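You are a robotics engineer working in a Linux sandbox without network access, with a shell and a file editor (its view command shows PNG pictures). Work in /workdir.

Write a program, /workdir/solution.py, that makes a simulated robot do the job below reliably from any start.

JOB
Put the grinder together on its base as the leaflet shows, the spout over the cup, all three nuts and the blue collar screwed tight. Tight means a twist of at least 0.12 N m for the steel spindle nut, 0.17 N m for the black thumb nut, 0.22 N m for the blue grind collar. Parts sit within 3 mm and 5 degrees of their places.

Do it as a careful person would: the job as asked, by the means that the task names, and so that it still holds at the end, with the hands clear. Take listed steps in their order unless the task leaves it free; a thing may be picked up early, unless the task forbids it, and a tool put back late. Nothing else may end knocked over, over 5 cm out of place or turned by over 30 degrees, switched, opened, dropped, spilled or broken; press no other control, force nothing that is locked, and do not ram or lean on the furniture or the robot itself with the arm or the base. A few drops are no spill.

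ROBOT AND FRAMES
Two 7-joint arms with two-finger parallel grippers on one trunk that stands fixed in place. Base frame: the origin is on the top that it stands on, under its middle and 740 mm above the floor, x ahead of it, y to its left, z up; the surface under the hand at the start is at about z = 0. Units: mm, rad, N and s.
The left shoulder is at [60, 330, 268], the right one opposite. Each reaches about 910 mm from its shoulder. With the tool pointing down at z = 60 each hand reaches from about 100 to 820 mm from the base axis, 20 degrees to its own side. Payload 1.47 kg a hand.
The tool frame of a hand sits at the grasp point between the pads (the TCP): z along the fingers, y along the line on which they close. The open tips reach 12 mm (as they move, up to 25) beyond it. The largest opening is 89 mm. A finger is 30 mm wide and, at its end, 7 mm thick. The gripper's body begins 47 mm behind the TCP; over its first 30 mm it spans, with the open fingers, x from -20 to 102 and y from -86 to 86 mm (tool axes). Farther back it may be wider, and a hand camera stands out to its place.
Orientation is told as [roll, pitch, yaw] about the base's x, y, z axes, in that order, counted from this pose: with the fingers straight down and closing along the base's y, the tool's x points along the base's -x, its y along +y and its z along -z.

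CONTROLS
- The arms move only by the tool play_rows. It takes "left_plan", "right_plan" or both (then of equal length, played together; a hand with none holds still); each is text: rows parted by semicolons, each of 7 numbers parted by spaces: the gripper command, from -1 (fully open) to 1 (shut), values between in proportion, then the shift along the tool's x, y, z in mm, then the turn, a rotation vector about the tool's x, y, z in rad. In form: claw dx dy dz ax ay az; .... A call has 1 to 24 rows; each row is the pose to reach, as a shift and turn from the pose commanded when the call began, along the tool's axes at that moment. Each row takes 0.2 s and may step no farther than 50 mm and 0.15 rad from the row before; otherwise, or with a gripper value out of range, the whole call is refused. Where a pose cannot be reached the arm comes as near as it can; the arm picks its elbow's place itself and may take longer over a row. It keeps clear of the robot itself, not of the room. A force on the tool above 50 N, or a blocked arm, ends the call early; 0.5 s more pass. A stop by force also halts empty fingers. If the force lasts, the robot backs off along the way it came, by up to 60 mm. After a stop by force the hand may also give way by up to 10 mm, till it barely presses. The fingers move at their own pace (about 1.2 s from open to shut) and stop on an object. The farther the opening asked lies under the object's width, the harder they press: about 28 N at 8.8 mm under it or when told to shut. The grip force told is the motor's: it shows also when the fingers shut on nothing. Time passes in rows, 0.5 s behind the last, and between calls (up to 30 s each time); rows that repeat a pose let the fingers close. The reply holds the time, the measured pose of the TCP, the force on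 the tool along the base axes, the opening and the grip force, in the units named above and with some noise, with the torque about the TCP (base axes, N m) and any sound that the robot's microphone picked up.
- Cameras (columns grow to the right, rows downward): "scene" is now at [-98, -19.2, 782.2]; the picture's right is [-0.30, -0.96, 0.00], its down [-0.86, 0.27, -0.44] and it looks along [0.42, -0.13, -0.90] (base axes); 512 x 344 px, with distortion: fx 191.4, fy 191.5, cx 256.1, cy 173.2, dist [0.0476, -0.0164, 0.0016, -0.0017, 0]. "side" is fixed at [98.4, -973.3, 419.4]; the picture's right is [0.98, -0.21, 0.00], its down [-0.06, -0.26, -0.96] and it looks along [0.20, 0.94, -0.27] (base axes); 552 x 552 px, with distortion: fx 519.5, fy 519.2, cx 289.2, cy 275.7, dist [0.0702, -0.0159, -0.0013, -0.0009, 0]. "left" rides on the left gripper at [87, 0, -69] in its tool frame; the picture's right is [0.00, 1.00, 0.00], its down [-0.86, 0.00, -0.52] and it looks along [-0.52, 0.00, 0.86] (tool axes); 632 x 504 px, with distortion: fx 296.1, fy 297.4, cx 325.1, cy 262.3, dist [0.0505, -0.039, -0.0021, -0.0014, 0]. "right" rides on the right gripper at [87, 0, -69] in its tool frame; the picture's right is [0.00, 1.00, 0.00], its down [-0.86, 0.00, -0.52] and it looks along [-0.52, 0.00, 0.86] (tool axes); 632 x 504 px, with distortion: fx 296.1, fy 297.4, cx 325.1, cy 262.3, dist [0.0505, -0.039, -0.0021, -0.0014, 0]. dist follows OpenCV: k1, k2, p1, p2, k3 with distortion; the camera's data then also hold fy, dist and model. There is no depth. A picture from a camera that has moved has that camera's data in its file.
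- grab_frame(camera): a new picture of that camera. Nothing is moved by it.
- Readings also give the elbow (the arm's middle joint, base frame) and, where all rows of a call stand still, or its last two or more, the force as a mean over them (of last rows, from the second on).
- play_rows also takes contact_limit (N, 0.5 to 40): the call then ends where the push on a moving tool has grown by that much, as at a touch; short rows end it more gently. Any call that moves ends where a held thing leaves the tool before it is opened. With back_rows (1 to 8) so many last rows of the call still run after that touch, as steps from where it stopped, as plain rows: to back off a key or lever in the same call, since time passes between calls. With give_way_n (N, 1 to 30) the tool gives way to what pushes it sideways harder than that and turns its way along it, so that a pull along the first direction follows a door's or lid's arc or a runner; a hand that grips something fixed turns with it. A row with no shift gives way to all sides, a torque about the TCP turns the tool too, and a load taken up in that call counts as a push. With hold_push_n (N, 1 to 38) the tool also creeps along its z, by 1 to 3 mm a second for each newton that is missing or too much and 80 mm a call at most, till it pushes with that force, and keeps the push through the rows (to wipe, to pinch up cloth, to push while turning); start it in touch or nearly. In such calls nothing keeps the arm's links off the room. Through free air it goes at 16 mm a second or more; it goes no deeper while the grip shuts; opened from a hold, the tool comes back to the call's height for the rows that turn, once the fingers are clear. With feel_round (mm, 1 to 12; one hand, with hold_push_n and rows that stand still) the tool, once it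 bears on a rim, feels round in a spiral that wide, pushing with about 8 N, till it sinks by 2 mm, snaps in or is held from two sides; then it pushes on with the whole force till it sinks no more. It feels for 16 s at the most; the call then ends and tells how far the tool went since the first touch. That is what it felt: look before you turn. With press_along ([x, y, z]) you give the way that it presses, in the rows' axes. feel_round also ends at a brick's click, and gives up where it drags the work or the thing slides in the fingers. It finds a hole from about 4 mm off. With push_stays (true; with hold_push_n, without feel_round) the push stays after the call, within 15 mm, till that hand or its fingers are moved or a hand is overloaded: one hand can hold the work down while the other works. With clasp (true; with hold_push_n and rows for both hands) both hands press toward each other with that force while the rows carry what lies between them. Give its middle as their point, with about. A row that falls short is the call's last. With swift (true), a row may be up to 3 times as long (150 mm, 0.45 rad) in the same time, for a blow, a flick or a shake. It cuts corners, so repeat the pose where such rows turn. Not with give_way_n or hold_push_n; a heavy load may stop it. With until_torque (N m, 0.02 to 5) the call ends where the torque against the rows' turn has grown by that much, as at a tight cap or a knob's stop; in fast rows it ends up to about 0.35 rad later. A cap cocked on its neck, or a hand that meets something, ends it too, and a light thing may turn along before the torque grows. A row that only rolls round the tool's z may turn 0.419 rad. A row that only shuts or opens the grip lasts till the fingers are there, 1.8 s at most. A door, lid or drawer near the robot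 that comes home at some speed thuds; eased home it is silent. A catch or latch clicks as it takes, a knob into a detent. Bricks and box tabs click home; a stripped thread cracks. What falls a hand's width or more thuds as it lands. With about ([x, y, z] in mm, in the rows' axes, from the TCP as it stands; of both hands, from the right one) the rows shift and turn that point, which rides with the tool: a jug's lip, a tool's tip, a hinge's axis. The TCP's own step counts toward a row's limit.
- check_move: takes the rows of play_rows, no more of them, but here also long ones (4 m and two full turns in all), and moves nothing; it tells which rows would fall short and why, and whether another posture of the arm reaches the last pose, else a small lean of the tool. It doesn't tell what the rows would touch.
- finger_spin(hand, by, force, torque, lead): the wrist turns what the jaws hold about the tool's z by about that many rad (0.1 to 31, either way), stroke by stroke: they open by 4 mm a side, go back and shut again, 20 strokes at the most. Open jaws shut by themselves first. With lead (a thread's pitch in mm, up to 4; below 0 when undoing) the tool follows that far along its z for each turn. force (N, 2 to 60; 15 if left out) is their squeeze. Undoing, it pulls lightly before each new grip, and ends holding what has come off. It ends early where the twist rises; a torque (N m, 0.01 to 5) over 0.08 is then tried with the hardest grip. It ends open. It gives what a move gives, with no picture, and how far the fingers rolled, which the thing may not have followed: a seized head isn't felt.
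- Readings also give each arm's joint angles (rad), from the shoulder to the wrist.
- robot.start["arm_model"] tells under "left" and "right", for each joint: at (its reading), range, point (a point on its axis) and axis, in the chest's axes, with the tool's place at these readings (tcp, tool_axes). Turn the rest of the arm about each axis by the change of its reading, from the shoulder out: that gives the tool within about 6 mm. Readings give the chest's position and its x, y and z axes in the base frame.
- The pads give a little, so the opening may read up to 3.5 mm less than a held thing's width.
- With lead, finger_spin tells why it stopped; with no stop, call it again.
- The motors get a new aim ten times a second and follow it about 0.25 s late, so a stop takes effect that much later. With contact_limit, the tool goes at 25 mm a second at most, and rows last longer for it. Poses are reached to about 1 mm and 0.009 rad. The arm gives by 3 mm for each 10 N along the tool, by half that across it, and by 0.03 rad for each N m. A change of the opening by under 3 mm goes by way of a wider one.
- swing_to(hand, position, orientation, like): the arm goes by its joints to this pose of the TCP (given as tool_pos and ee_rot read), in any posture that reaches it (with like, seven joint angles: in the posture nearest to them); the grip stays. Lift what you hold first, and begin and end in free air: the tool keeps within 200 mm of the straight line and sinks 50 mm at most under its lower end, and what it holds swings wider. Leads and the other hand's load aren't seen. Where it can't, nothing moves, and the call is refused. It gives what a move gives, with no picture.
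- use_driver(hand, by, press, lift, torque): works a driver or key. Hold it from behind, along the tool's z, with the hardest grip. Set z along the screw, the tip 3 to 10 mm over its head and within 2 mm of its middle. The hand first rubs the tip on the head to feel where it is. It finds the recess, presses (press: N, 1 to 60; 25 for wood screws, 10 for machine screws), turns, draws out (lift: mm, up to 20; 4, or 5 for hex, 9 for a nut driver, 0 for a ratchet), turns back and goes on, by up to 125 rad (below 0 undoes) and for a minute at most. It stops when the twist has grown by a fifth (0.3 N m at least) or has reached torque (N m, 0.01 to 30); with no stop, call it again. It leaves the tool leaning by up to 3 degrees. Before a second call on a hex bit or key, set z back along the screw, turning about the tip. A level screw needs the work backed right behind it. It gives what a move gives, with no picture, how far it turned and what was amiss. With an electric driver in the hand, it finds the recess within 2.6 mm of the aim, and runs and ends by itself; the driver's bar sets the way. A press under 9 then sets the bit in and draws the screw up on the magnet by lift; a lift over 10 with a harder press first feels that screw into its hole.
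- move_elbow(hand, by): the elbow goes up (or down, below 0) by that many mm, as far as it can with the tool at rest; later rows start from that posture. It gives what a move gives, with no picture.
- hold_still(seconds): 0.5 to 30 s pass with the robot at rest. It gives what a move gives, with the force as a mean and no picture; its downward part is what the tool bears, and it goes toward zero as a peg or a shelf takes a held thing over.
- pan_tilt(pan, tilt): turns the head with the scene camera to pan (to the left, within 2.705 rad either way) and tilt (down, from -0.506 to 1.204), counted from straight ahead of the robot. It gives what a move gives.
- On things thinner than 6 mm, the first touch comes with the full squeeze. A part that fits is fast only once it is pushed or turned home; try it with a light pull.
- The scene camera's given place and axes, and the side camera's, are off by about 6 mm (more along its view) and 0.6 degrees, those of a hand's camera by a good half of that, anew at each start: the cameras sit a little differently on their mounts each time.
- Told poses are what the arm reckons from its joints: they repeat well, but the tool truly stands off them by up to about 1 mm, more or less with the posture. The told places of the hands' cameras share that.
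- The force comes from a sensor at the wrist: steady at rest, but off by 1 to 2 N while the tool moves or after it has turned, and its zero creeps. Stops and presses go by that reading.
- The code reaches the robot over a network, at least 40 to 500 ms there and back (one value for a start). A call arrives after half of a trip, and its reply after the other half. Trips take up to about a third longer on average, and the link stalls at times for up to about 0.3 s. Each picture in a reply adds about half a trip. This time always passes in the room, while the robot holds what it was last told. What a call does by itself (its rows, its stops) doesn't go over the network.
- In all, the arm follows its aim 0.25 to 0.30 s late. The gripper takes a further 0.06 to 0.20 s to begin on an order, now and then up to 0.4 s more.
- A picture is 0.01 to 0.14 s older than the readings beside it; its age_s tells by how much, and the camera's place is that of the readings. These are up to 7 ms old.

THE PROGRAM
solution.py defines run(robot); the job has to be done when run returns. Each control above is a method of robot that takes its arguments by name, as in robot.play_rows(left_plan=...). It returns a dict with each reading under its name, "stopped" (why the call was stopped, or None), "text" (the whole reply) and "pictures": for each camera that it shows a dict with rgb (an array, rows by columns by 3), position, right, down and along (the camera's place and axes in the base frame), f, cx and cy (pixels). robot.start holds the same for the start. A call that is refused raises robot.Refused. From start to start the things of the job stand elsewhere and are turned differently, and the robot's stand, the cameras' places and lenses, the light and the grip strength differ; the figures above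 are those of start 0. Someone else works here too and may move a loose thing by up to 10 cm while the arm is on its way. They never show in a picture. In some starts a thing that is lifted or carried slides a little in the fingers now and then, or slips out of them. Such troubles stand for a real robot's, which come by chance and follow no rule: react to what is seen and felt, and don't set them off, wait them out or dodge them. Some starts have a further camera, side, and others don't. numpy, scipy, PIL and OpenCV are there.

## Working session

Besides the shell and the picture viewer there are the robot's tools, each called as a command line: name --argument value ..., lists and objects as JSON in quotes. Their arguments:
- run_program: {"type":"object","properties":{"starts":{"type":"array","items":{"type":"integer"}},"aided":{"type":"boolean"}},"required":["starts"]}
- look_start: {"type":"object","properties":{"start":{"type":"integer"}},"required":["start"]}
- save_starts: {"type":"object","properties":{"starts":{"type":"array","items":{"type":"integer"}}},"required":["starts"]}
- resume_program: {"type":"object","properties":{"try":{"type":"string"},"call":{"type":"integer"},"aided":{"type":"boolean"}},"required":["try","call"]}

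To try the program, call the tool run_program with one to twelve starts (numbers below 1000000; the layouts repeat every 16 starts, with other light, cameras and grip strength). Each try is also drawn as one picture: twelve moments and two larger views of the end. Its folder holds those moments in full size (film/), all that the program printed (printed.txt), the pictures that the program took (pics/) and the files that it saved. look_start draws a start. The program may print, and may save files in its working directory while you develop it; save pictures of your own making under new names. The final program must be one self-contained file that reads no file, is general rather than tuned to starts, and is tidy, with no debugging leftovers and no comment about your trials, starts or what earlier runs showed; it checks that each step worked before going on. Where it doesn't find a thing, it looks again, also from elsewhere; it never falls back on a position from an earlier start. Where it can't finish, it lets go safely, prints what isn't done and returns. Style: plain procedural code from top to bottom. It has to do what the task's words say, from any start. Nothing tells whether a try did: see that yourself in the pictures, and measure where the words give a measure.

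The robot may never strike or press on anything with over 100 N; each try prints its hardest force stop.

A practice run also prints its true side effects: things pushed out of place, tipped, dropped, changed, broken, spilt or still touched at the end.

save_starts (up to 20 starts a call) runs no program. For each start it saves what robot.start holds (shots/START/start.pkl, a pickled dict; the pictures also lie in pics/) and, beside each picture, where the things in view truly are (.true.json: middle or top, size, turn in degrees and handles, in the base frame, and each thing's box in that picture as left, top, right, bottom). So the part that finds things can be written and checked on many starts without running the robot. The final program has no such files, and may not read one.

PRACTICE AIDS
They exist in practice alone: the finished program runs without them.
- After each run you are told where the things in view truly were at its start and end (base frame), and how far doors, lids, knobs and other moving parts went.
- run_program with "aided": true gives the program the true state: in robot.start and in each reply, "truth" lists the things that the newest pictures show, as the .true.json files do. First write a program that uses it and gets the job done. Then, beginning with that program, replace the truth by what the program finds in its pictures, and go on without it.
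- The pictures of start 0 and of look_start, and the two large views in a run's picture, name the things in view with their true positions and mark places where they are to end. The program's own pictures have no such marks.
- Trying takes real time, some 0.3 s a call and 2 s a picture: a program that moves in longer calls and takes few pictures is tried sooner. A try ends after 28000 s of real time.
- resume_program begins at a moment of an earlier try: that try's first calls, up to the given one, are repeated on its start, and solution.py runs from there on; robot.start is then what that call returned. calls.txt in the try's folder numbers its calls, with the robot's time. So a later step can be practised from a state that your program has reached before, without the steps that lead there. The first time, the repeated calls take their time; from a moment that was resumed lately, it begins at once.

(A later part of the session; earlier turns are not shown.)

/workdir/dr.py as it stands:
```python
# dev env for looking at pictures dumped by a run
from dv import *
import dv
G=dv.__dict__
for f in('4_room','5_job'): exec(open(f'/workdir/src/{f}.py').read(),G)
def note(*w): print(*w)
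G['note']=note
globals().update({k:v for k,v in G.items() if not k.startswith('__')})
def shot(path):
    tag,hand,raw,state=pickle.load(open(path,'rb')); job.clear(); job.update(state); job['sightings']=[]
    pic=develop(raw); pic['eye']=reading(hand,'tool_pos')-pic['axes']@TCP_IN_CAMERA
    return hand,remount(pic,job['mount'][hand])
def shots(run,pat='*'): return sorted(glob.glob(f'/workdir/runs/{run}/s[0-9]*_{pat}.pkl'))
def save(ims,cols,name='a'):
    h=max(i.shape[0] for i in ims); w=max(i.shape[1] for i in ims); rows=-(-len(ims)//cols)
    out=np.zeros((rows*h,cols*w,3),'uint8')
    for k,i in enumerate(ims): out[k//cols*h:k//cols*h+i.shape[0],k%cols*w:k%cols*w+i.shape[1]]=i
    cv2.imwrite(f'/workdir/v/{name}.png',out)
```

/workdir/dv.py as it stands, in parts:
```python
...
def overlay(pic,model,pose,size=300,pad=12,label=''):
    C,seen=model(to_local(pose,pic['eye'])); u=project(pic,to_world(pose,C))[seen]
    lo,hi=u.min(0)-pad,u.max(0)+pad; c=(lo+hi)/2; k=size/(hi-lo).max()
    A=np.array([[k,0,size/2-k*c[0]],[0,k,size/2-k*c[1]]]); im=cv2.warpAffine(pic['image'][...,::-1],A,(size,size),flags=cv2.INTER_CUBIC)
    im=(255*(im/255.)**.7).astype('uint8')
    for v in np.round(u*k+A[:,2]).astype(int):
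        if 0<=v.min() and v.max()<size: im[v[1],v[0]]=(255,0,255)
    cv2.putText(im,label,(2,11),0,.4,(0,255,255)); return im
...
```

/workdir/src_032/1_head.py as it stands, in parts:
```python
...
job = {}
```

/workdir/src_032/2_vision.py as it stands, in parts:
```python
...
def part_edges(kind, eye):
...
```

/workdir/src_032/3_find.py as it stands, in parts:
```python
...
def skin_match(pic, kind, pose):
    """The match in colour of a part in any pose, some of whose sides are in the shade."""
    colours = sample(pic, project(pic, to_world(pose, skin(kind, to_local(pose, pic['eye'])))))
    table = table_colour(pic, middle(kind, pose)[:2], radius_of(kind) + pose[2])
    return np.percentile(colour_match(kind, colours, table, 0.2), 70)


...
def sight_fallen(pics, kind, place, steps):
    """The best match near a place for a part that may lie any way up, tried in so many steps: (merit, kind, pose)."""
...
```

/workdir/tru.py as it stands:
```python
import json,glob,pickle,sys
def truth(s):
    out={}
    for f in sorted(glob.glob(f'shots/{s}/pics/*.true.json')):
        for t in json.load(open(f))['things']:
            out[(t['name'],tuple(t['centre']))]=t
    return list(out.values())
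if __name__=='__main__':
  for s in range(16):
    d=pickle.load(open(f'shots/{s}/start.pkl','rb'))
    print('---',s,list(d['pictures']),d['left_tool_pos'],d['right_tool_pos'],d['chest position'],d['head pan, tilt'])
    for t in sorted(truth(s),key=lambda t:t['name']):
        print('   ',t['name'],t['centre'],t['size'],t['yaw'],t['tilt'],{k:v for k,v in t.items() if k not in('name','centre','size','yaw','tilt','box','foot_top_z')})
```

run_program --starts '[75,76,77,79,35,40,42,47,54,56,58,81]'

```text
start 75: the program ran to its end; ended at 1260 s after 470 calls; force stops 0; side effects: none; picture: runs/032_start75/film.png
truly, at the start (base frame, mm): copper grounds cup middle [426.0, 198.0, 29.0], turned 69.0 degrees; brass bush middle [192.0, -190.0, 4.0], turned -101.0 degrees; white sweeper wheel middle [254.0, -455.0, 5.0], turned 10.0 degrees; cone burr middle [130.0, -132.0, 9.0], turned 147.0 degrees; green feed worm middle [308.0, -391.0, 6.0], turned -65.0 degrees; burr housing middle [419.0, -11.0, 28.0], turned -93.0 degrees; grey ring burr middle [489.0, -228.0, 19.0], turned -171.0 degrees; red throat seal middle [287.0, 115.0, 8.0], turned 102.0 degrees; clear bean hopper middle [166.0, -470.0, 34.0], turned -180.0 degrees; yellow finger guard middle [169.0, 12.0, 13.0], turned -119.0 degrees; black hopper lid middle [339.0, -569.0, 13.0], turned -128.0 degrees; steel spindle nut middle [247.0, -372.0, 7.0], turned -123.0 degrees; black thumb nut middle [157.0, 117.0, 8.0], turned -66.0 degrees; black thumb nut middle [526.0, -38.0, 8.0], turned -61.0 degrees; blue grind collar middle [475.0, -324.0, 16.0], turned -99.0 degrees; grinder base middle [315.0, -200.0, 72.0], turned -90.0 degrees
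truly, at the end (base frame, mm): copper grounds cup middle [266.0, -201.0, 38.0], turned -103.0 degrees; brass bush middle [350.0, -200.0, 88.0], turned -163.0 degrees; white sweeper wheel middle [350.0, -200.0, 97.0], turned 31.0 degrees; cone burr middle [350.0, -200.0, 111.0], turned 75.0 degrees; green feed worm middle [350.0, -200.0, 126.0], turned -63.0 degrees; burr housing middle [329.0, -200.0, 106.0], turned -90.0 degrees; grey ring burr middle [351.0, -199.0, 123.0], turned 153.0 degrees; red throat seal middle [351.0, -200.0, 160.0], turned 123.0 degrees; clear bean hopper middle [351.0, -200.0, 190.0], turned -173.0 degrees; yellow finger guard middle [351.0, -200.0, 202.0], turned -82.0 degrees; black hopper lid middle [351.0, -200.0, 229.0], turned -111.0 degrees; steel spindle nut middle [350.0, -200.0, 139.0], turned -118.0 degrees; black thumb nut middle [350.0, -266.0, 93.0], turned -56.0 degrees; black thumb nut middle [350.0, -134.0, 93.0], turned 96.0 degrees; blue grind collar middle [351.0, -200.0, 144.0], turned -109.0 degrees; grinder base middle [315.0, -200.0, 72.0], turned -90.0 degrees
the spindle nut bears a twist of 0.16 N m
the thumb nut bears a twist of 0.22 N m
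the thumb nut bears a twist of 0.24 N m
the collar bears a twist of 0.27 N m
the grinder is put together

start 76: the program ran to its end; ended at 1399 s after 542 calls; force stops 0; side effects: none; picture: runs/032_start76/film.png
truly, at the start (base frame, mm): copper grounds cup middle [257.0, 210.0, 29.0], turned -171.0 degrees; brass bush middle [406.0, -75.0, 4.0], turned 134.0 degrees; white sweeper wheel middle [130.0, 35.0, 5.0], turned -173.0 degrees; cone burr middle [449.0, -15.0, 9.0], turned -178.0 degrees; green feed worm middle [224.0, -194.0, 6.0], turned -159.0 degrees; burr housing middle [383.0, 210.0, 28.0], turned 72.0 degrees; grey ring burr middle [402.0, -191.0, 19.0], turned -36.0 degrees; red throat seal middle [251.0, 331.0, 8.0], turned 118.0 degrees; clear bean hopper middle [337.0, -330.0, 34.0], turned 38.0 degrees; yellow finger guard middle [25.0, 221.0, 13.0], turned -102.0 degrees; black hopper lid middle [184.0, -449.0, 13.0], turned 51.0 degrees; steel spindle nut middle [185.0, -324.0, 7.0], turned -64.0 degrees; black thumb nut middle [408.0, 54.0, 8.0], turned 11.0 degrees; black thumb nut middle [273.0, 135.0, 8.0], turned -78.0 degrees; blue grind collar middle [296.0, -223.0, 16.0], turned 93.0 degrees; leaflet middle [607.0, -46.0, 133.0], turned -87.0 degrees
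truly, at the end (base frame, mm): copper grounds cup middle [217.0, -50.0, 38.0], turned 30.0 degrees; brass bush middle [300.0, -50.0, 88.0], turned 120.0 degrees; white sweeper wheel middle [300.0, -50.0, 97.0], turned -157.0 degrees; cone burr middle [300.0, -50.0, 111.0], turned 129.0 degrees; green feed worm middle [300.0, -50.0, 126.0], turned -157.0 degrees; burr housing middle [279.0, -51.0, 106.0], turned -90.0 degrees; grey ring burr middle [301.0, -51.0, 123.0], turned -44.0 degrees; red throat seal middle [300.0, -50.0, 160.0], turned 117.0 degrees; clear bean hopper middle [300.0, -50.0, 190.0], turned 38.0 degrees; yellow finger guard middle [300.0, -50.0, 202.0], turned -16.0 degrees; black hopper lid middle [300.0, -50.0, 229.0], turned 61.0 degrees; steel spindle nut middle [300.0, -50.0, 139.0], turned -106.0 degrees; black thumb nut middle [300.0, 16.0, 93.0], turned -7.0 degrees; black thumb nut middle [300.0, -116.0, 93.0], turned -81.0 degrees; blue grind collar middle [301.0, -51.0, 144.0], turned 45.0 degrees
the spindle nut bears a twist of 0.24 N m
the thumb nut bears a twist of 0.23 N m
the thumb nut bears a twist of 0.23 N m
the collar bears a twist of 0.40 N m
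the grinder is put together

start 77: the program ran to its end; ended at 1713 s after 685 calls; force stops 0; side effects: none; picture: runs/032_start77/film.png
truly, at the start (base frame, mm): copper grounds cup middle [171.0, -14.0, 29.0], turned -135.0 degrees; brass bush middle [245.0, 18.0, 4.0], turned 140.0 degrees; white sweeper wheel middle [475.0, -134.0, 5.0], turned -7.0 degrees; cone burr middle [309.0, -452.0, 9.0], turned 145.0 degrees; green feed worm middle [464.0, -293.0, 6.0], turned 40.0 degrees; burr housing middle [565.0, 124.0, 28.0], turned -58.0 degrees; grey ring burr middle [71.0, 176.0, 19.0], turned -48.0 degrees; red throat seal middle [116.0, -104.0, 8.0], turned 150.0 degrees; clear bean hopper middle [145.0, -437.0, 34.0], turned 2.0 degrees; yellow finger guard middle [280.0, 289.0, 13.0], turned 18.0 degrees; black hopper lid middle [384.0, -260.0, 13.0], turned -131.0 degrees; steel spindle nut middle [489.0, -392.0, 7.0], turned 150.0 degrees; black thumb nut middle [235.0, 190.0, 8.0], turned -117.0 degrees; black thumb nut middle [376.0, 93.0, 8.0], turned 161.0 degrees; blue grind collar middle [451.0, -500.0, 16.0], turned -99.0 degrees; grinder base middle [315.0, -100.0, 72.0], turned -90.0 degrees
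truly, at the end (base frame, mm): copper grounds cup middle [266.0, -99.0, 38.0], turned 9.0 degrees; brass bush middle [350.0, -100.0, 88.0], turned 151.0 degrees; white sweeper wheel middle [350.0, -100.0, 97.0], turned 1.0 degrees; cone burr middle [350.0, -100.0, 111.0], turned -156.0 degrees; green feed worm middle [350.0, -100.0, 126.0], turned 88.0 degrees; burr housing middle [328.0, -101.0, 106.0], turned -90.0 degrees; grey ring burr middle [182.0, 114.0, 27.0], turned -39.0 degrees; red throat seal middle [116.0, -104.0, 8.0], turned 150.0 degrees; clear bean hopper middle [145.0, -437.0, 34.0], turned 2.0 degrees; yellow finger guard middle [280.0, 289.0, 13.0], turned 18.0 degrees; black hopper lid middle [384.0, -260.0, 13.0], turned -131.0 degrees; steel spindle nut middle [350.0, -100.0, 139.0], turned -155.0 degrees; black thumb nut middle [350.0, -166.0, 93.0], turned -127.0 degrees; black thumb nut middle [350.0, -34.0, 93.0], turned 151.0 degrees; blue grind collar middle [451.0, -500.0, 16.0], turned -99.0 degrees
the spindle nut bears a twist of 0.21 N m
the thumb nut bears a twist of 0.21 N m
the thumb nut bears a twist of 0.22 N m
stopped: the ring could not be made out or reached; not done: ring, collar, seal, hopper, guard, lid

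start 79: the program ran to its end; ended at 1304 s after 506 calls; force stops 0; side effects: none; picture: runs/032_start79/film.png
truly, at the start (base frame, mm): copper grounds cup middle [84.0, 142.0, 29.0], turned -58.0 degrees; brass bush middle [210.0, -340.0, 4.0], turned -135.0 degrees; white sweeper wheel middle [255.0, -487.0, 5.0], turned 33.0 degrees; cone burr middle [524.0, -234.0, 9.0], turned 10.0 degrees; green feed worm middle [233.0, -281.0, 6.0], turned -133.0 degrees; burr housing middle [497.0, 93.0, 28.0], turned 78.0 degrees; grey ring burr middle [308.0, 136.0, 19.0], turned 169.0 degrees; red throat seal middle [453.0, -67.0, 8.0], turned 159.0 degrees; clear bean hopper middle [299.0, -290.0, 34.0], turned -93.0 degrees; yellow finger guard middle [395.0, 347.0, 13.0], turned -174.0 degrees; black hopper lid middle [148.0, -178.0, 13.0], turned -123.0 degrees; steel spindle nut middle [245.0, -411.0, 7.0], turned -66.0 degrees; black thumb nut middle [172.0, -53.0, 8.0], turned 92.0 degrees; black thumb nut middle [354.0, 223.0, 8.0], turned 138.0 degrees; blue grind collar middle [410.0, -285.0, 16.0], turned -47.0 degrees; grinder base middle [315.0, -100.0, 72.0], turned -90.0 degrees
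truly, at the end (base frame, mm): copper grounds cup middle [267.0, -100.0, 38.0], turned -167.0 degrees; brass bush middle [350.0, -100.0, 88.0], turned -132.0 degrees; white sweeper wheel middle [350.0, -99.0, 97.0], turned 48.0 degrees; cone burr middle [350.0, -100.0, 111.0], turned -173.0 degrees; green feed worm middle [350.0, -100.0, 126.0], turned -137.0 degrees; burr housing middle [329.0, -100.0, 106.0], turned -90.0 degrees; grey ring burr middle [351.0, -101.0, 123.0], turned -176.0 degrees; red throat seal middle [351.0, -101.0, 160.0], turned 140.0 degrees; clear bean hopper middle [350.0, -101.0, 190.0], turned -97.0 degrees; yellow finger guard middle [349.0, -101.0, 202.0], turned -176.0 degrees; black hopper lid middle [349.0, -101.0, 229.0], turned -159.0 degrees; steel spindle nut middle [350.0, -100.0, 139.0], turned -64.0 degrees; black thumb nut middle [350.0, -34.0, 93.0], turned 32.0 degrees; black thumb nut middle [350.0, -166.0, 93.0], turned 121.0 degrees; blue grind collar middle [351.0, -100.0, 144.0], turned -72.0 degrees
the spindle nut bears a twist of 0.20 N m
the thumb nut bears a twist of 0.33 N m
the thumb nut bears a twist of 0.23 N m
the collar bears a twist of 0.65 N m
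the grinder is put together

start 35: the program ran to its end; ended at 1309 s after 476 calls; force stops 0; side effects: none; picture: runs/032_start35/film.png
truly, at the start (base frame, mm): copper grounds cup middle [148.0, 594.0, 29.0], turned -58.0 degrees; brass bush middle [71.0, 226.0, 4.0], turned -111.0 degrees; white sweeper wheel middle [259.0, -243.0, 5.0], turned 29.0 degrees; cone burr middle [418.0, 334.0, 9.0], turned -68.0 degrees; green feed worm middle [290.0, -129.0, 6.0], turned 171.0 degrees; burr housing middle [450.0, 455.0, 28.0], turned -94.0 degrees; grey ring burr middle [134.0, 166.0, 19.0], turned 167.0 degrees; red throat seal middle [184.0, 315.0, 8.0], turned -78.0 degrees; clear bean hopper middle [97.0, 58.0, 34.0], turned 29.0 degrees; yellow finger guard middle [251.0, 418.0, 13.0], turned -80.0 degrees; black hopper lid middle [209.0, 16.0, 13.0], turned 118.0 degrees; steel spindle nut middle [333.0, 63.0, 7.0], turned -119.0 degrees; black thumb nut middle [169.0, 99.0, 8.0], turned -74.0 degrees; black thumb nut middle [296.0, 356.0, 8.0], turned -51.0 degrees; blue grind collar middle [101.0, -36.0, 16.0], turned -173.0 degrees; grinder base middle [315.0, 200.0, 72.0], turned -90.0 degrees
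truly, at the end (base frame, mm): copper grounds cup middle [266.0, 200.0, 38.0], turned 84.0 degrees; brass bush middle [350.0, 200.0, 88.0], turned -120.0 degrees; white sweeper wheel middle [349.0, 200.0, 97.0], turned 16.0 degrees; cone burr middle [350.0, 200.0, 111.0], turned -79.0 degrees; green feed worm middle [350.0, 200.0, 126.0], turned 153.0 degrees; burr housing middle [329.0, 199.0, 106.0], turned -90.0 degrees; grey ring burr middle [351.0, 199.0, 123.0], turned -172.0 degrees; red throat seal middle [350.0, 200.0, 160.0], turned -82.0 degrees; clear bean hopper middle [350.0, 200.0, 190.0], turned 54.0 degrees; yellow finger guard middle [351.0, 200.0, 202.0], turned -82.0 degrees; black hopper lid middle [350.0, 199.0, 229.0], turned 148.0 degrees; steel spindle nut middle [350.0, 200.0, 139.0], turned -47.0 degrees; black thumb nut middle [350.0, 134.0, 93.0], turned -120.0 degrees; black thumb nut middle [350.0, 266.0, 93.0], turned -60.0 degrees; blue grind collar middle [351.0, 199.0, 144.0], turned 74.0 degrees; grinder base middle [315.0, 200.0, 72.0], turned -90.0 degrees
the spindle nut bears a twist of 0.15 N m
the thumb nut bears a twist of 0.27 N m
the thumb nut bears a twist of 0.21 N m
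the collar bears a twist of 0.31 N m
the grinder is put together

start 40: the program ran to its end; ended at 1287 s after 447 calls; force stops 0; side effects: none; picture: runs/032_start40/film.png
truly, at the start (base frame, mm): copper grounds cup middle [183.0, 170.0, 29.0], turned 3.0 degrees; brass bush middle [452.0, -83.0, 4.0], turned -176.0 degrees; white sweeper wheel middle [336.0, -272.0, 5.0], turned 86.0 degrees; cone burr middle [271.0, -296.0, 9.0], turned -93.0 degrees; green feed worm middle [378.0, -362.0, 6.0], turned -39.0 degrees; burr housing middle [451.0, 119.0, 28.0], turned 72.0 degrees; grey ring burr middle [299.0, 95.0, 19.0], turned -68.0 degrees; red throat seal middle [348.0, 339.0, 8.0], turned 82.0 degrees; clear bean hopper middle [411.0, -518.0, 34.0], turned 138.0 degrees; yellow finger guard middle [201.0, 79.0, 13.0], turned 107.0 degrees; black hopper lid middle [250.0, -441.0, 13.0], turned 117.0 degrees; steel spindle nut middle [362.0, -422.0, 7.0], turned -169.0 degrees; black thumb nut middle [243.0, 214.0, 8.0], turned 141.0 degrees; black thumb nut middle [299.0, 175.0, 8.0], turned -18.0 degrees; blue grind collar middle [89.0, -141.0, 16.0], turned -54.0 degrees; grinder base middle [315.0, -100.0, 72.0], turned -90.0 degrees
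truly, at the end (base frame, mm): copper grounds cup middle [267.0, -100.0, 38.0], turned 107.0 degrees; brass bush middle [350.0, -100.0, 88.0], turned 164.0 degrees; white sweeper wheel middle [350.0, -100.0, 97.0], turned 63.0 degrees; cone burr middle [350.0, -100.0, 111.0], turned -102.0 degrees; green feed worm middle [350.0, -100.0, 126.0], turned -33.0 degrees; burr housing middle [330.0, -101.0, 106.0], turned -90.0 degrees; grey ring burr middle [350.0, -101.0, 123.0], turned -45.0 degrees; red throat seal middle [351.0, -101.0, 160.0], turned 80.0 degrees; clear bean hopper middle [351.0, -100.0, 190.0], turned 155.0 degrees; yellow finger guard middle [351.0, -101.0, 202.0], turned 134.0 degrees; black hopper lid middle [351.0, -100.0, 229.0], turned 135.0 degrees; steel spindle nut middle [350.0, -100.0, 139.0], turned -149.0 degrees; black thumb nut middle [350.0, -166.0, 93.0], turned 141.0 degrees; black thumb nut middle [350.0, -34.0, 93.0], turned -20.0 degrees; blue grind collar middle [351.0, -101.0, 144.0], turned -134.0 degrees
the spindle nut bears a twist of 0.15 N m
the thumb nut bears a twist of 0.29 N m
the thumb nut bears a twist of 0.24 N m
the collar bears a twist of 0.55 N m
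the grinder is put together

start 42: the program ran to its end; ended at 1375 s after 522 calls; force stops 0; side effects: none; picture: runs/032_start42/film.png
truly, at the start (base frame, mm): copper grounds cup middle [195.0, 416.0, 29.0], turned 124.0 degrees; brass bush middle [112.0, 131.0, 4.0], turned -121.0 degrees; white sweeper wheel middle [402.0, -183.0, 5.0], turned 160.0 degrees; cone burr middle [63.0, -164.0, 9.0], turned 114.0 degrees; green feed worm middle [244.0, -242.0, 6.0], turned -78.0 degrees; burr housing middle [433.0, 226.0, 28.0], turned -90.0 degrees; grey ring burr middle [140.0, 49.0, 19.0], turned -5.0 degrees; red throat seal middle [481.0, 383.0, 8.0], turned -71.0 degrees; clear bean hopper middle [450.0, -292.0, 34.0], turned 87.0 degrees; yellow finger guard middle [187.0, 184.0, 13.0], turned 107.0 degrees; black hopper lid middle [309.0, -151.0, 13.0], turned 118.0 degrees; steel spindle nut middle [250.0, -327.0, 7.0], turned 146.0 degrees; black thumb nut middle [316.0, 158.0, 8.0], turned 6.0 degrees; black thumb nut middle [183.0, 335.0, 8.0], turned -97.0 degrees; blue grind collar middle [173.0, -89.0, 16.0], turned -101.0 degrees; grinder base middle [315.0, 0.0, 72.0], turned -90.0 degrees
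truly, at the end (base frame, mm): copper grounds cup middle [266.0, -1.0, 38.0], turned -66.0 degrees; brass bush middle [350.0, -1.0, 88.0], turned -69.0 degrees; white sweeper wheel middle [349.0, -1.0, 97.0], turned 148.0 degrees; cone burr middle [349.0, 0.0, 111.0], turned 59.0 degrees; green feed worm middle [349.0, 0.0, 126.0], turned -81.0 degrees; burr housing middle [328.0, 0.0, 106.0], turned -90.0 degrees; grey ring burr middle [349.0, 0.0, 123.0], turned 41.0 degrees; red throat seal middle [349.0, 0.0, 160.0], turned -113.0 degrees; clear bean hopper middle [349.0, 0.0, 190.0], turned 81.0 degrees; yellow finger guard middle [349.0, 0.0, 202.0], turned 146.0 degrees; black hopper lid middle [349.0, 1.0, 229.0], turned 173.0 degrees; steel spindle nut middle [349.0, 0.0, 139.0], turned 145.0 degrees; black thumb nut middle [349.0, 66.0, 93.0], turned -59.0 degrees; black thumb nut middle [349.0, -66.0, 93.0], turned -123.0 degrees; blue grind collar middle [349.0, 0.0, 144.0], turned -142.0 degrees
the spindle nut bears a twist of 0.23 N m
the thumb nut bears a twist of 0.35 N m
the thumb nut bears a twist of 0.29 N m
the collar bears a twist of 0.33 N m
the grinder is put together

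start 47: the program ran to its end; ended at 1365 s after 478 calls; force stops 0; side effects: none; picture: runs/032_start47/film.png
truly, at the start (base frame, mm): copper grounds cup middle [84.0, 142.0, 29.0], turned -58.0 degrees; brass bush middle [210.0, -340.0, 4.0], turned -135.0 degrees; white sweeper wheel middle [255.0, -488.0, 5.0], turned 33.0 degrees; cone burr middle [524.0, -234.0, 9.0], turned 10.0 degrees; green feed worm middle [233.0, -281.0, 6.0], turned -133.0 degrees; burr housing middle [497.0, 93.0, 28.0], turned 78.0 degrees; grey ring burr middle [308.0, 136.0, 19.0], turned 169.0 degrees; red throat seal middle [453.0, -67.0, 8.0], turned 159.0 degrees; clear bean hopper middle [299.0, -290.0, 34.0], turned -93.0 degrees; yellow finger guard middle [395.0, 347.0, 13.0], turned -174.0 degrees; black hopper lid middle [148.0, -178.0, 13.0], turned -123.0 degrees; steel spindle nut middle [245.0, -411.0, 7.0], turned -66.0 degrees; black thumb nut middle [172.0, -53.0, 8.0], turned 92.0 degrees; black thumb nut middle [354.0, 223.0, 8.0], turned 138.0 degrees; blue grind collar middle [410.0, -285.0, 16.0], turned -47.0 degrees; grinder base middle [315.0, -100.0, 72.0], turned -90.0 degrees
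truly, at the end (base frame, mm): copper grounds cup middle [266.0, -101.0, 38.0], turned -167.0 degrees; brass bush middle [350.0, -100.0, 88.0], turned -132.0 degrees; white sweeper wheel middle [350.0, -100.0, 97.0], turned 48.0 degrees; cone burr middle [350.0, -100.0, 111.0], turned -173.0 degrees; green feed worm middle [350.0, -100.0, 126.0], turned -148.0 degrees; burr housing middle [329.0, -101.0, 106.0], turned -90.0 degrees; grey ring burr middle [351.0, -101.0, 123.0], turned -176.0 degrees; red throat seal middle [350.0, -101.0, 160.0], turned 138.0 degrees; clear bean hopper middle [351.0, -101.0, 190.0], turned -103.0 degrees; yellow finger guard middle [350.0, -101.0, 202.0], turned -176.0 degrees; black hopper lid middle [351.0, -101.0, 229.0], turned -160.0 degrees; steel spindle nut middle [350.0, -100.0, 139.0], turned -64.0 degrees; black thumb nut middle [350.0, -34.0, 93.0], turned 31.0 degrees; black thumb nut middle [350.0, -166.0, 93.0], turned 118.0 degrees; blue grind collar middle [350.0, -101.0, 144.0], turned -68.0 degrees
the spindle nut bears a twist of 0.18 N m
the thumb nut bears a twist of 0.23 N m
the thumb nut bears a twist of 0.23 N m
the collar bears a twist of 0.54 N m
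the grinder is put together

start 54: the program ran to its end; ended at 1269 s after 507 calls; force stops 0; side effects: none; picture: runs/032_start54/film.png
truly, at the start (base frame, mm): copper grounds cup middle [177.0, -45.0, 29.0], turned -162.0 degrees; brass bush middle [218.0, -325.0, 4.0], turned 172.0 degrees; white sweeper wheel middle [206.0, -408.0, 5.0], turned 67.0 degrees; cone burr middle [331.0, -323.0, 9.0], turned 143.0 degrees; green feed worm middle [157.0, -292.0, 6.0], turned 124.0 degrees; burr housing middle [439.0, 168.0, 28.0], turned 116.0 degrees; grey ring burr middle [183.0, 284.0, 19.0], turned -97.0 degrees; red throat seal middle [169.0, 156.0, 8.0], turned -131.0 degrees; clear bean hopper middle [309.0, -420.0, 34.0], turned -140.0 degrees; yellow finger guard middle [286.0, 147.0, 13.0], turned 113.0 degrees; black hopper lid middle [474.0, -127.0, 13.0], turned 113.0 degrees; steel spindle nut middle [538.0, -424.0, 7.0], turned 80.0 degrees; black thumb nut middle [206.0, 28.0, 8.0], turned 152.0 degrees; black thumb nut middle [473.0, 18.0, 8.0], turned 75.0 degrees; blue grind collar middle [464.0, -277.0, 16.0], turned 164.0 degrees; grinder base middle [315.0, -100.0, 72.0], turned -90.0 degrees
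truly, at the end (base frame, mm): copper grounds cup middle [266.0, -100.0, 38.0], turned -15.0 degrees; brass bush middle [350.0, -100.0, 88.0], turned 169.0 degrees; white sweeper wheel middle [350.0, -101.0, 97.0], turned 64.0 degrees; cone burr middle [350.0, -100.0, 111.0], turned 118.0 degrees; green feed worm middle [349.0, -100.0, 126.0], turned 45.0 degrees; burr housing middle [329.0, -100.0, 106.0], turned -90.0 degrees; grey ring burr middle [350.0, -100.0, 123.0], turned -94.0 degrees; red throat seal middle [350.0, -100.0, 160.0], turned -73.0 degrees; clear bean hopper middle [350.0, -100.0, 190.0], turned -133.0 degrees; yellow finger guard middle [350.0, -100.0, 202.0], turned 129.0 degrees; black hopper lid middle [350.0, -100.0, 229.0], turned 87.0 degrees; steel spindle nut middle [350.0, -100.0, 139.0], turned 137.0 degrees; black thumb nut middle [350.0, -166.0, 93.0], turned 126.0 degrees; black thumb nut middle [350.0, -34.0, 93.0], turned 75.0 degrees; blue grind collar middle [350.0, -100.0, 144.0], turned 143.0 degrees
the spindle nut bears a twist of 0.29 N m
the thumb nut bears a twist of 0.31 N m
the thumb nut bears a twist of 0.28 N m
the collar bears a twist of 0.27 N m
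the grinder is put together

start 56: the program ran to its end; ended at 1145 s after 435 calls; force stops 0; side effects: none; picture: runs/032_start56/film.png
truly, at the start (base frame, mm): copper grounds cup middle [183.0, 170.0, 29.0], turned 3.0 degrees; brass bush middle [452.0, -83.0, 4.0], turned -176.0 degrees; white sweeper wheel middle [336.0, -272.0, 5.0], turned 86.0 degrees; cone burr middle [271.0, -296.0, 9.0], turned -93.0 degrees; green feed worm middle [378.0, -362.0, 6.0], turned -39.0 degrees; burr housing middle [451.0, 119.0, 28.0], turned 72.0 degrees; grey ring burr middle [299.0, 95.0, 19.0], turned -68.0 degrees; red throat seal middle [348.0, 339.0, 8.0], turned 82.0 degrees; clear bean hopper middle [411.0, -518.0, 34.0], turned 138.0 degrees; yellow finger guard middle [201.0, 79.0, 13.0], turned 107.0 degrees; black hopper lid middle [250.0, -441.0, 13.0], turned 117.0 degrees; steel spindle nut middle [362.0, -422.0, 7.0], turned -169.0 degrees; black thumb nut middle [243.0, 214.0, 8.0], turned 141.0 degrees; black thumb nut middle [299.0, 175.0, 8.0], turned -17.0 degrees; blue grind collar middle [89.0, -141.0, 16.0], turned -54.0 degrees; grinder base middle [315.0, -100.0, 72.0], turned -90.0 degrees
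truly, at the end (base frame, mm): copper grounds cup middle [267.0, -100.0, 38.0], turned 178.0 degrees; brass bush middle [350.0, -99.0, 88.0], turned 164.0 degrees; white sweeper wheel middle [350.0, -99.0, 97.0], turned 63.0 degrees; cone burr middle [350.0, -99.0, 111.0], turned -102.0 degrees; green feed worm middle [350.0, -100.0, 126.0], turned -34.0 degrees; burr housing middle [330.0, -100.0, 106.0], turned -90.0 degrees; grey ring burr middle [350.0, -100.0, 123.0], turned -46.0 degrees; red throat seal middle [351.0, -100.0, 160.0], turned 80.0 degrees; clear bean hopper middle [351.0, -100.0, 190.0], turned 155.0 degrees; yellow finger guard middle [351.0, -101.0, 202.0], turned 134.0 degrees; black hopper lid middle [352.0, -100.0, 229.0], turned 135.0 degrees; steel spindle nut middle [350.0, -100.0, 139.0], turned -154.0 degrees; black thumb nut middle [350.0, -166.0, 93.0], turned 142.0 degrees; black thumb nut middle [350.0, -34.0, 93.0], turned -20.0 degrees; blue grind collar middle [351.0, -100.0, 144.0], turned -132.0 degrees
the spindle nut bears a twist of 0.18 N m
the thumb nut bears a twist of 0.22 N m
the thumb nut bears a twist of 0.26 N m
the collar bears a twist of 0.38 N m
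the grinder is put together

start 58: the program ran to its end; ended at 1311 s after 508 calls; force stops 0; side effects: none; picture: runs/032_start58/film.png
truly, at the start (base frame, mm): copper grounds cup middle [195.0, 416.0, 29.0], turned 124.0 degrees; brass bush middle [112.0, 131.0, 4.0], turned -121.0 degrees; white sweeper wheel middle [402.0, -183.0, 5.0], turned 160.0 degrees; cone burr middle [63.0, -164.0, 9.0], turned 114.0 degrees; green feed worm middle [244.0, -242.0, 6.0], turned -78.0 degrees; burr housing middle [433.0, 226.0, 28.0], turned -90.0 degrees; grey ring burr middle [140.0, 49.0, 19.0], turned -5.0 degrees; red throat seal middle [481.0, 383.0, 8.0], turned -71.0 degrees; clear bean hopper middle [450.0, -292.0, 34.0], turned 87.0 degrees; yellow finger guard middle [187.0, 184.0, 13.0], turned 107.0 degrees; black hopper lid middle [309.0, -151.0, 13.0], turned 118.0 degrees; steel spindle nut middle [250.0, -327.0, 7.0], turned 146.0 degrees; black thumb nut middle [316.0, 158.0, 8.0], turned 6.0 degrees; black thumb nut middle [183.0, 335.0, 8.0], turned -97.0 degrees; blue grind collar middle [173.0, -89.0, 16.0], turned -101.0 degrees; grinder base middle [315.0, 0.0, 72.0], turned -90.0 degrees
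truly, at the end (base frame, mm): copper grounds cup middle [267.0, 0.0, 38.0], turned -65.0 degrees; brass bush middle [350.0, 0.0, 88.0], turned -69.0 degrees; white sweeper wheel middle [350.0, 0.0, 97.0], turned 148.0 degrees; cone burr middle [350.0, 0.0, 111.0], turned 93.0 degrees; green feed worm middle [350.0, 0.0, 126.0], turned -81.0 degrees; burr housing middle [329.0, 0.0, 106.0], turned -91.0 degrees; grey ring burr middle [350.0, 0.0, 123.0], turned 35.0 degrees; red throat seal middle [351.0, 0.0, 160.0], turned -113.0 degrees; clear bean hopper middle [351.0, 0.0, 190.0], turned 81.0 degrees; yellow finger guard middle [351.0, 0.0, 202.0], turned 146.0 degrees; black hopper lid middle [350.0, 0.0, 229.0], turned 174.0 degrees; steel spindle nut middle [350.0, 0.0, 139.0], turned 153.0 degrees; black thumb nut middle [350.0, 66.0, 93.0], turned -56.0 degrees; black thumb nut middle [350.0, -66.0, 93.0], turned -125.0 degrees; blue grind collar middle [350.0, 0.0, 144.0], turned -140.0 degrees
the spindle nut bears a twist of 0.17 N m
the thumb nut bears a twist of 0.22 N m
the thumb nut bears a twist of 0.30 N m
the collar bears a twist of 0.37 N m
the grinder is put together

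start 81: the program ran to its end; ended at 1385 s after 479 calls; force stops 0; side effects: none; picture: runs/032_start81/film.png
truly, at the start (base frame, mm): copper grounds cup middle [285.0, 77.0, 29.0], turned 59.0 degrees; brass bush middle [373.0, -267.0, 4.0], turned 113.0 degrees; white sweeper wheel middle [192.0, -248.0, 5.0], turned 43.0 degrees; cone burr middle [477.0, -137.0, 9.0], turned 49.0 degrees; green feed worm middle [197.0, -354.0, 6.0], turned -36.0 degrees; burr housing middle [445.0, 132.0, 28.0], turned -72.0 degrees; grey ring burr middle [284.0, -259.0, 19.0], turned -4.0 degrees; red throat seal middle [142.0, -27.0, 8.0], turned -51.0 degrees; clear bean hopper middle [450.0, -307.0, 34.0], turned -88.0 degrees; yellow finger guard middle [321.0, 185.0, 13.0], turned 95.0 degrees; black hopper lid middle [334.0, -465.0, 13.0], turned -43.0 degrees; steel spindle nut middle [110.0, -223.0, 7.0], turned -130.0 degrees; black thumb nut middle [395.0, 345.0, 8.0], turned 116.0 degrees; black thumb nut middle [315.0, 275.0, 8.0], turned -144.0 degrees; blue grind collar middle [150.0, -132.0, 16.0], turned -18.0 degrees; grinder base middle [315.0, -100.0, 72.0], turned -90.0 degrees
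truly, at the end (base frame, mm): copper grounds cup middle [266.0, -100.0, 38.0], turned -95.0 degrees; brass bush middle [350.0, -100.0, 88.0], turned 89.0 degrees; white sweeper wheel middle [350.0, -100.0, 97.0], turned -1.0 degrees; cone burr middle [350.0, -100.0, 111.0], turned 1.0 degrees; green feed worm middle [350.0, -100.0, 126.0], turned 14.0 degrees; burr housing middle [328.0, -100.0, 106.0], turned -90.0 degrees; grey ring burr middle [349.0, -100.0, 123.0], turned -10.0 degrees; red throat seal middle [349.0, -100.0, 160.0], turned -98.0 degrees; clear bean hopper middle [349.0, -99.0, 190.0], turned -96.0 degrees; yellow finger guard middle [349.0, -100.0, 202.0], turned 93.0 degrees; black hopper lid middle [349.0, -99.0, 229.0], turned -29.0 degrees; steel spindle nut middle [350.0, -100.0, 139.0], turned -81.0 degrees; black thumb nut middle [350.0, -166.0, 93.0], turned 89.0 degrees; black thumb nut middle [350.0, -34.0, 93.0], turned -166.0 degrees; blue grind collar middle [350.0, -100.0, 144.0], turned -62.0 degrees
the spindle nut bears a twist of 0.17 N m
the thumb nut bears a twist of 0.22 N m
the thumb nut bears a twist of 0.21 N m
the collar bears a twist of 0.29 N m
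the grinder is put together
```

```bash
cd /workdir && python3 t_moved.py 032; awk '/STEP ring/{f=1} f' runs/032_start77/notes.txt | cut -c1-230 | head -70
```

```text
032_start35 15 []
032_start40 15 []
032_start42 15 []
032_start47 15 []
032_start54 15 ['sweeper moved 88 r 166->82', 'LOST ring']
032_start56 15 []
032_start58 15 ['cone moved 70 r 166->153']
032_start75 15 []
032_start76 15 []
032_start77 10 ['LOST worm', 'LOST ring']
032_start79 15 ['LOST worm']
032_start81 15 ['worm moved 68 r 139->198', 'LOST guard']
[955] STEP ring
[959]   close [ 70.67 176.9 ] [(0.68, 'ring', [0.2, -0.5], 0, 0), (0.3, 'lid', [-1.1, 13.7], 0, 0), (0.26, 'ring', [-0.1, -19.4], 0, 0)]
[959]   grip ring left r 154 roll 0.8 tilt -0.3 room 45
[965]   low [18.37 -0.3  51.38] dz -0.4 shift [ 0.22  0.55 -0.07] 0.7
[968]   shut 56.4 [18.33 -0.   51.49] shift [ 0.2  -0.01 -0.06] 0.0 0.69
[976]   stop play_rows stopped in row 15 (left hand): the force on the tool changed by as much as was asked; the commanded pose now lies on the row's line, as far along as t
[976]   set down [148.18  80.97  54.74  -0.02  -0.3 ] [-0.38  0.33  0.26  0.   -0.  ] 56.4
[980]   straighten [ 0.78 -0.23  0.32  2.83  0.5   0.74  0.65] [ 1.05 -0.66  0.19  2.84  0.14  0.96  1.1 ]
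[982]   close [150.2   81.21] [(0.74, 'ring', [-0.0, -0.5], 0, 0), (0.26, 'lid', [-8.8, 10.0], 0, 0)]
[982]   grip ring left r 265 roll 0.6 tilt 0.0 room 66
[987]   low [-0.26 -0.48 51.5 ] dz -0.9 shift [ 0.27  0.04 -0.  ] 0.63
[989]   shut 56.8 [ 0.01 -0.   51.4 ] shift [0.14 0.08 0.  ] 0.0 0.61
[991]   stop play_rows stopped in row 8 (left hand): the held thing left the tool; the commanded pose is now the measured one
[993]   LOST ring between [150.19  80.71] [232.5  -12.92]
[1009]   straighten [ 0.21 -0.94 -0.53  2.34 -0.42  1.66  0.53] [-0.68 -0.74 -0.01  2.37 -0.01  1.52  0.01]
[1014]   close [277.79 -46.54] []
[1024]   straighten [ 0.1  -0.43  0.78  2.52  0.37  0.96  2.19] [ 0.86 -0.36  0.05  2.45  0.02  1.05  2.48]
[1032]   examined 0.22 [289.95 -38.62  29.92] lean 72 lowest 1.1
[1049]   straighten [ 0.29 -0.99 -0.56  2.34 -0.47  1.7   0.6 ] [-0.69 -0.76 -0.    2.38 -0.01  1.52  0.01]
[1056]   straighten [ 0.07 -1.13  1.07  2.72  0.94  1.35  1.34] [ 1.08 -0.56  0.15  2.8   0.1   0.9   2.03]
[1057]   close [193.74 108.33] [(0.35, 'ring', [-12.1, 8.2], 47, 135), (0.33, 'ring', [79.5, -121.3], 17, 46)]
[1072]   straighten [ 2.02 -1.15 -0.81  2.77 -0.74  1.42 -2.07] [ 1.4  -0.83 -0.33  2.83 -0.26  1.13 -2.52]
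[1073]   examined 0.35 [179.71 113.9   28.11] lean 90 lowest -0.4
[1096]   straighten [-0.01 -0.58  1.07  2.54  0.61  1.    0.64] [ 1.07 -0.28  0.04  2.57  0.01  0.84  1.11]
[1097]   close [273.21 -13.  ] [(0.31, 'ring', [-104.5, 132.8], 28, 92), (0.23, 'ring', [-126.1, -77.0], 47, 140)]
[1109]   examined 0.17 [274.41 -34.4   27.57] lean 65 lowest -2.2
[1128]   straighten [ 0.15 -0.93 -0.51  2.36 -0.39  1.64  0.5 ] [-0.68 -0.76 -0.01  2.38 -0.01  1.51  0.01]
[1134]   straighten [ 0.81 -0.92  0.42  2.94  0.38  1.11  0.4 ] [ 1.06 -0.81  0.17  2.93  0.14  1.01  0.6 ]
[1135]   close [178.68 113.37] [(0.36, 'ring', [-133.2, -113.1], 17, 43), (0.23, 'ring', [11.6, -3.8], 28, 89)]
[1146]   straighten [ 1.78 -0.92 -0.69  2.79 -0.57  1.21 -2.5 ] [ 1.3  -0.75 -0.25  2.81 -0.2   1.07 -2.82]
[1154]   examined 0.32 [182.46 114.33  27.8 ] lean 92 lowest -1.4
[1171]   travel miss right [  1.78 -13.55 148.82   0.18   0.  ] [38.12  3.15  9.68 -0.05  0.  ] [ 0.38 -1.02  1.11  2.58  0.9   1.33  0.76]
[1174]   straighten [ 0.38 -1.02  1.11  2.58  0.9   1.33  0.76] [ 1.26 -0.43  0.04  2.67  0.02  0.9   1.16]
[1176]   travel miss right [  1.78 -13.55 148.82   0.18   0.  ] [39.62  3.75  3.08 -0.01 -0.  ] [ 1.38 -0.42  0.25  2.67  0.13  0.89  1.36]
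[1176]   close [57.89 -3.49] []
[1179]   examined 0.3 [59.85 -2.33 37.59] lean 62 lowest 7.5
[1197]   straighten [ 1.44 -0.5  -0.61  2.45 -0.31  1.14 -0.55] [ 0.74 -0.41  0.02  2.46  0.01  1.09 -0.82]
[1198]   close [313.13 -35.21] []
[1209]   straighten [ 0.32 -0.33  0.48  2.27  0.17  1.16  2.29] [ 0.79 -0.28  0.06  2.28  0.02  1.15  2.41]
[1210]   examined 0.24 [312.64 -42.89 104.25] lean 90 lowest 75.8
[1256]   straighten [ 0.25 -0.97 -0.54  2.35 -0.44  1.68  0.57] [-0.68 -0.76 -0.01  2.38 -0.01  1.52  0.01]
[1262]   straighten [ 0.72 -0.8   0.52  2.95  0.44  0.97  0.4 ] [ 1.   -0.79  0.17  2.93  0.15  1.    0.61]
[1263]   close [205.67  87.57] [(0.35, 'ring', [-159.2, -80.5], 17, 51)]
[1274]   examined 0.32 [186.47 109.84  32.5 ] lean 136 lowest -1.0
[1293]   straighten [ 1.57 -0.84 -0.49  2.8  -0.39  1.15 -2.15] [ 1.06 -0.75 -0.01  2.81 -0.01  1.07 -2.49]
[1294]   examined 0.36 [189.86 106.71  32.28] lean 114 lowest -1.5
[1310]   straighten [ 0.4  -0.69  0.44  2.28  0.28  1.5  -0.31] [ 1.02 -0.6   0.    2.29  0.    1.45 -0.01]
[1326]   straighten [ 1.24 -0.4  -1.76  2.15 -0.48  0.97 -1.83] [-0.52  0.09 -0.09  2.18  0.01  0.87 -2.2 ]
[1327]   close [441.09 541.26] [(0.29, 'ring', [52.5, 27.5], 28, 88)]
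[1339]   examined 0.27 [474.31 566.03  28.65] lean 91 lowest -0.2
[1354]   straighten [ 0.05 -0.64 -0.42  2.35 -0.34  1.1   0.28] [-0.52 -0.33  0.01  2.09  0.    1.38 -0.01]
[1359]   close [531.88 561.12] []
[1368]   examined 0.21 [516.85 566.16  27.98] lean 96 lowest -2.3
[1386]   straighten [ 0.02 -0.14 -0.82  2.42 -0.14  0.82 -2.29] [-0.76 -0.1  -0.04  2.42 -0.01  0.83 -2.4 ]
[1387]   close [338.26 563.54] [(0.46, 'ring', [64.5, 3.0], 28, 95), (0.34, 'ring', [-70.0, 3.1], 28, 95)]
[1399]   straighten [-1.13 -0.3   0.42  2.51  0.15  0.92  0.72] [-0.69 -0.28 -0.01  2.52  0.    0.91  0.84]
[1401]   examined 0.21 [324.6  566.24  30.63] lean 85 lowest 3.2
[1418]   straighten [-0.33 -0.3  -0.67  2.55 -0.25  0.85 -2.28] [-0.95 -0.25 -0.05  2.56 -0.02  0.83 -2.46]
[1419]   close [258.94 576.74] [(0.29, 'ring', [77.7, -8.7], 28, 91), (0.27, 'ring', [93.4, 47.8], 17, 47)]
[1431]   straighten [-1.49 -0.54  0.57  2.64  0.33  1.    0.5 ] [-0.88 -0.46 -0.01  2.65 -0.01  0.95  0.78]
[1432]   examined 0.22 [243.61 568.17  25.6 ] lean 91 lowest -3.2
[1446]   close [462.68 591.33] [(0.28, 'ring', [14.7, -22.0], 28, 81)]
[1459]   straighten [-1.05  0.11  0.54  2.09 -0.07  0.96 -2.05] [-0.57  0.09  0.05  2.09 -0.    0.96 -2.09]
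[1467]   examined 0.25 [482.58 581.12  27.49] lean 66 lowest -2.1
[1482]   straighten [-0.05 -0.22 -0.8   2.46 -0.2   0.84 -2.28] [-0.81 -0.15 -0.04  2.46 -0.01  0.83 -2.42]
[1483]   close [313.41 567.71] [(0.47, 'ring', [68.2, -0.5], 28, 93)]
[1496]   straighten [-1.27 -0.4   0.5   2.55  0.23  0.95  0.63] [-0.8  -0.35  0.05  2.56  0.02  0.93  0.79]
[1496]   examined 0.21 [295.13 567.34  28.12] lean 93 lowest -1.4
[1510]   close [381.63 567.25] [(0.49, 'ring', [57.8, -0.6], 28, 94), (0.4, 'ring', [-172.0, -0.0], 28, 94)]
[1520]   examined 0.24 [436.34 566.54  29.42] lean 94 lowest -0.3
```

```bash
cd /workdir && sed -n 20,40p dv.py; ls runs/032_start77 | grep -n ring | head -30; ls *.py | tr '\n' ' '
```

```text
        if 0<=v.min() and v.max()<size: im[v[1],v[0]]=(255,0,255)
    cv2.putText(im,label,(2,11),0,.4,(0,255,255)); return im
def bundle(x,views,prior,spans=(3,2,1.5,1.5,1.5),eps=None):
    """views(x) -> list of (pic, world curves, seen); prior: sigma for each number"""
    x=np.array(x,float); x0=x.copy(); prior=np.array(prior,float); free=np.flatnonzero(prior)
    for span in spans:
        V=views(x); U=[project(p,C) for p,C,s in V]; E=[nearest_edges(v[0],u,span) for v,u in zip(V,U)]; S=[v[2]&in_frame(v[0],u) for v,u in zip(V,U)]
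        J=[]
        for i in free:
            y=x.copy(); y[i]+=prior[i]*.003
            J.append(np.concatenate([((project(p,C)-u)*e[0]).sum(-1)[s] if C.shape[:2]==u.shape[:2] else np.zeros(s.sum()) for (p,C,_),u,e,s in zip(views(y),U,E,S)])/.003)
        J=np.array(J).T; off,cl,ln=[np.concatenate([e[k][s] for e,s in zip(E,S)]) for k in(1,2,3)]; miss=off; ch=(x-x0)[free]/prior[free]
        for sc in span*np.array([1,.6,.4,.3,.3]):
            W=J.T*(cl*ln/(1+(miss/sc)**2)**2); st=np.linalg.solve(W@J+np.eye(len(free)),W@off-ch); miss=off-J@st
        x[free]+=st*prior[free]
    return x,np.average(cl*np.exp(-(miss/.9)**2),weights=ln)
104:s097_close_ring.pkl
105:s098_low_ring.pkl
106:s099_shut_ring.pkl
107:s100_close_ring.pkl
108:s101_low_ring.pkl
109:s102_shut_ring.pkl
112:s105_close_ring.pkl
113:s106_close_ring.pkl
114:s107_close_ring.pkl
116:s109_close_ring.pkl
117:s110_close_ring.pkl
118:s111_close_ring.pkl
120:s113_close_ring.pkl
121:s114_close_ring.pkl
122:s115_close_ring.pkl
125:s118_close_ring.pkl
126:s119_close_ring.pkl
127:s120_close_ring.pkl
129:s122_close_ring.pkl
130:s123_close_ring.pkl
131:s124_close_ring.pkl
134:s127_close_ring.pkl
135:s128_close_ring.pkl
136:s129_close_ring.pkl
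144:s137_close_ring.pkl
145:s138_close_ring.pkl
146:s139_close_ring.pkl
147:s140_close_ring.pkl
148:s141_close_ring.pkl
152:s145_close_ring.pkl
ba.py build.py devlib.py dr.py dv.py e1.py e2.py e23.py e24.py e25.py e26.py e27.py e28.py e29.py e3.py e30.py e31.py e4.py e5.py e6.py e7.py e8.py ed.py ef.py exp.py fitbase.py mk_ex.py mock.py mont.py prof.py rp.py rz.py seg.py sheet.py sol_022.py sol_025.py solution.py t1.py t_above.py t_al.py t_al2.py t_al3.py t_base.py t_cal.py t_cal2.py t_cal3.py t_dir.py t_fall.py t_find.py t_find2.py t_g.py t_gr.py t_hop.py t_hop2.py t_hop3.py t_hop4.py t_inv.py t_inv4.py t_lay.py t_lost.py t_lost2.py t_lost3.py t_lost4.py t_ly.py t_moved.py t_near.py t_nut.py t_out.py t_slide.py t_slide2.py t_tint.py t_v.py tru.py vp.py x_drop.py x_drop2.py x_flip.py x_foot.py x_res.py 
```

```bash
cd /workdir && cat > t_r77.py <<'EOF'
from dr import *
ims=[]
for grp in ((109,110,111),(118,119,120)):
    pics=[shot(glob.glob(f'runs/032_start77/s{n:03d}_*')[0])[1] for n in grp]
    job['DBG']=[]
    m,_,pose=sight_fallen(pics,'ring',np.array([182,114,0.]),8)
    print(round(m,2),pose,[round(p['grain'],1) for p in pics])
    for d in job['DBG']: print('  ',d[0],np.array(d[1:4]),d[4])
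    print([round(skin_match(p,'ring',pose),2) for p in pics])
    for p in pics:
        ims.append(overlay(p,lambda e:part_edges('ring',e),pose,400,25))
save(ims,3)
EOF
python3 t_r77.py
```

```text
0.42 [166.8   99.08  26.51   0.     1.54   0.8 ] [np.float32(1.7), np.float32(1.7), np.float32(1.7)]
   0 [0.38 0.29 0.93] [187.69 108.35   0.36   0.     0.     0.  ]
   23 [0.42 0.3  0.94] [184.29 101.45   8.72   0.     0.35   0.87]
   45 [0.44 0.33 0.92] [189.27 103.74  17.38   0.     0.81   2.45]
   68 [0.48 0.33 0.9 ] [188.16 103.31  23.45   0.     1.23   2.33]
   90 [0.46 0.52 0.94] [166.8   99.08  26.51   0.     1.54   0.8 ]
   113 [0.45 0.34 0.87] [194.7   98.52  37.24   0.     1.94   2.19]
   135 [0.49 0.32 0.9 ] [173.53 121.21  47.78   0.     2.36   5.7 ]
   158 [0.46 0.35 0.89] [181.61 114.96  44.49   0.     2.81   5.72]
   180 [0.42 0.33 0.91] [191.01 108.37  40.26   0.     3.14   0.  ]
[np.float64(0.94), np.float64(0.93), np.float64(0.93)]
0.38 [196.61  99.88  21.52   0.     1.21   2.33] [np.float32(1.7), np.float32(1.7), np.float32(1.7)]
   0 [0.39 0.32 0.91] [194.78 109.9    2.6    0.     0.     0.  ]
   23 [0.44 0.37 0.9 ] [196.62  99.99   5.68   0.     0.39   1.95]
   45 [0.45 0.34 0.91] [192.76 105.96  17.77   0.     0.88   2.46]
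   68 [0.53 0.39 0.97] [196.61  99.88  21.52   0.     1.21   2.33]
   90 [0.54 0.37 0.84] [196.   101.11  28.27   0.     1.62   2.37]
   113 [0.45 0.35 0.81] [194.   103.18  41.43   0.     1.93   2.37]
   135 [0.5  0.33 0.87] [174.16 122.19  46.88   0.     2.41   5.65]
   158 [0.52 0.32 0.89] [180.82 116.27  42.83   0.     2.78   5.5 ]
   180 [0.43 0.3  0.87] [189.1  108.5   35.53   0.     3.14   0.  ]
[np.float64(0.97), np.float64(0.89), np.float64(0.9)]
```

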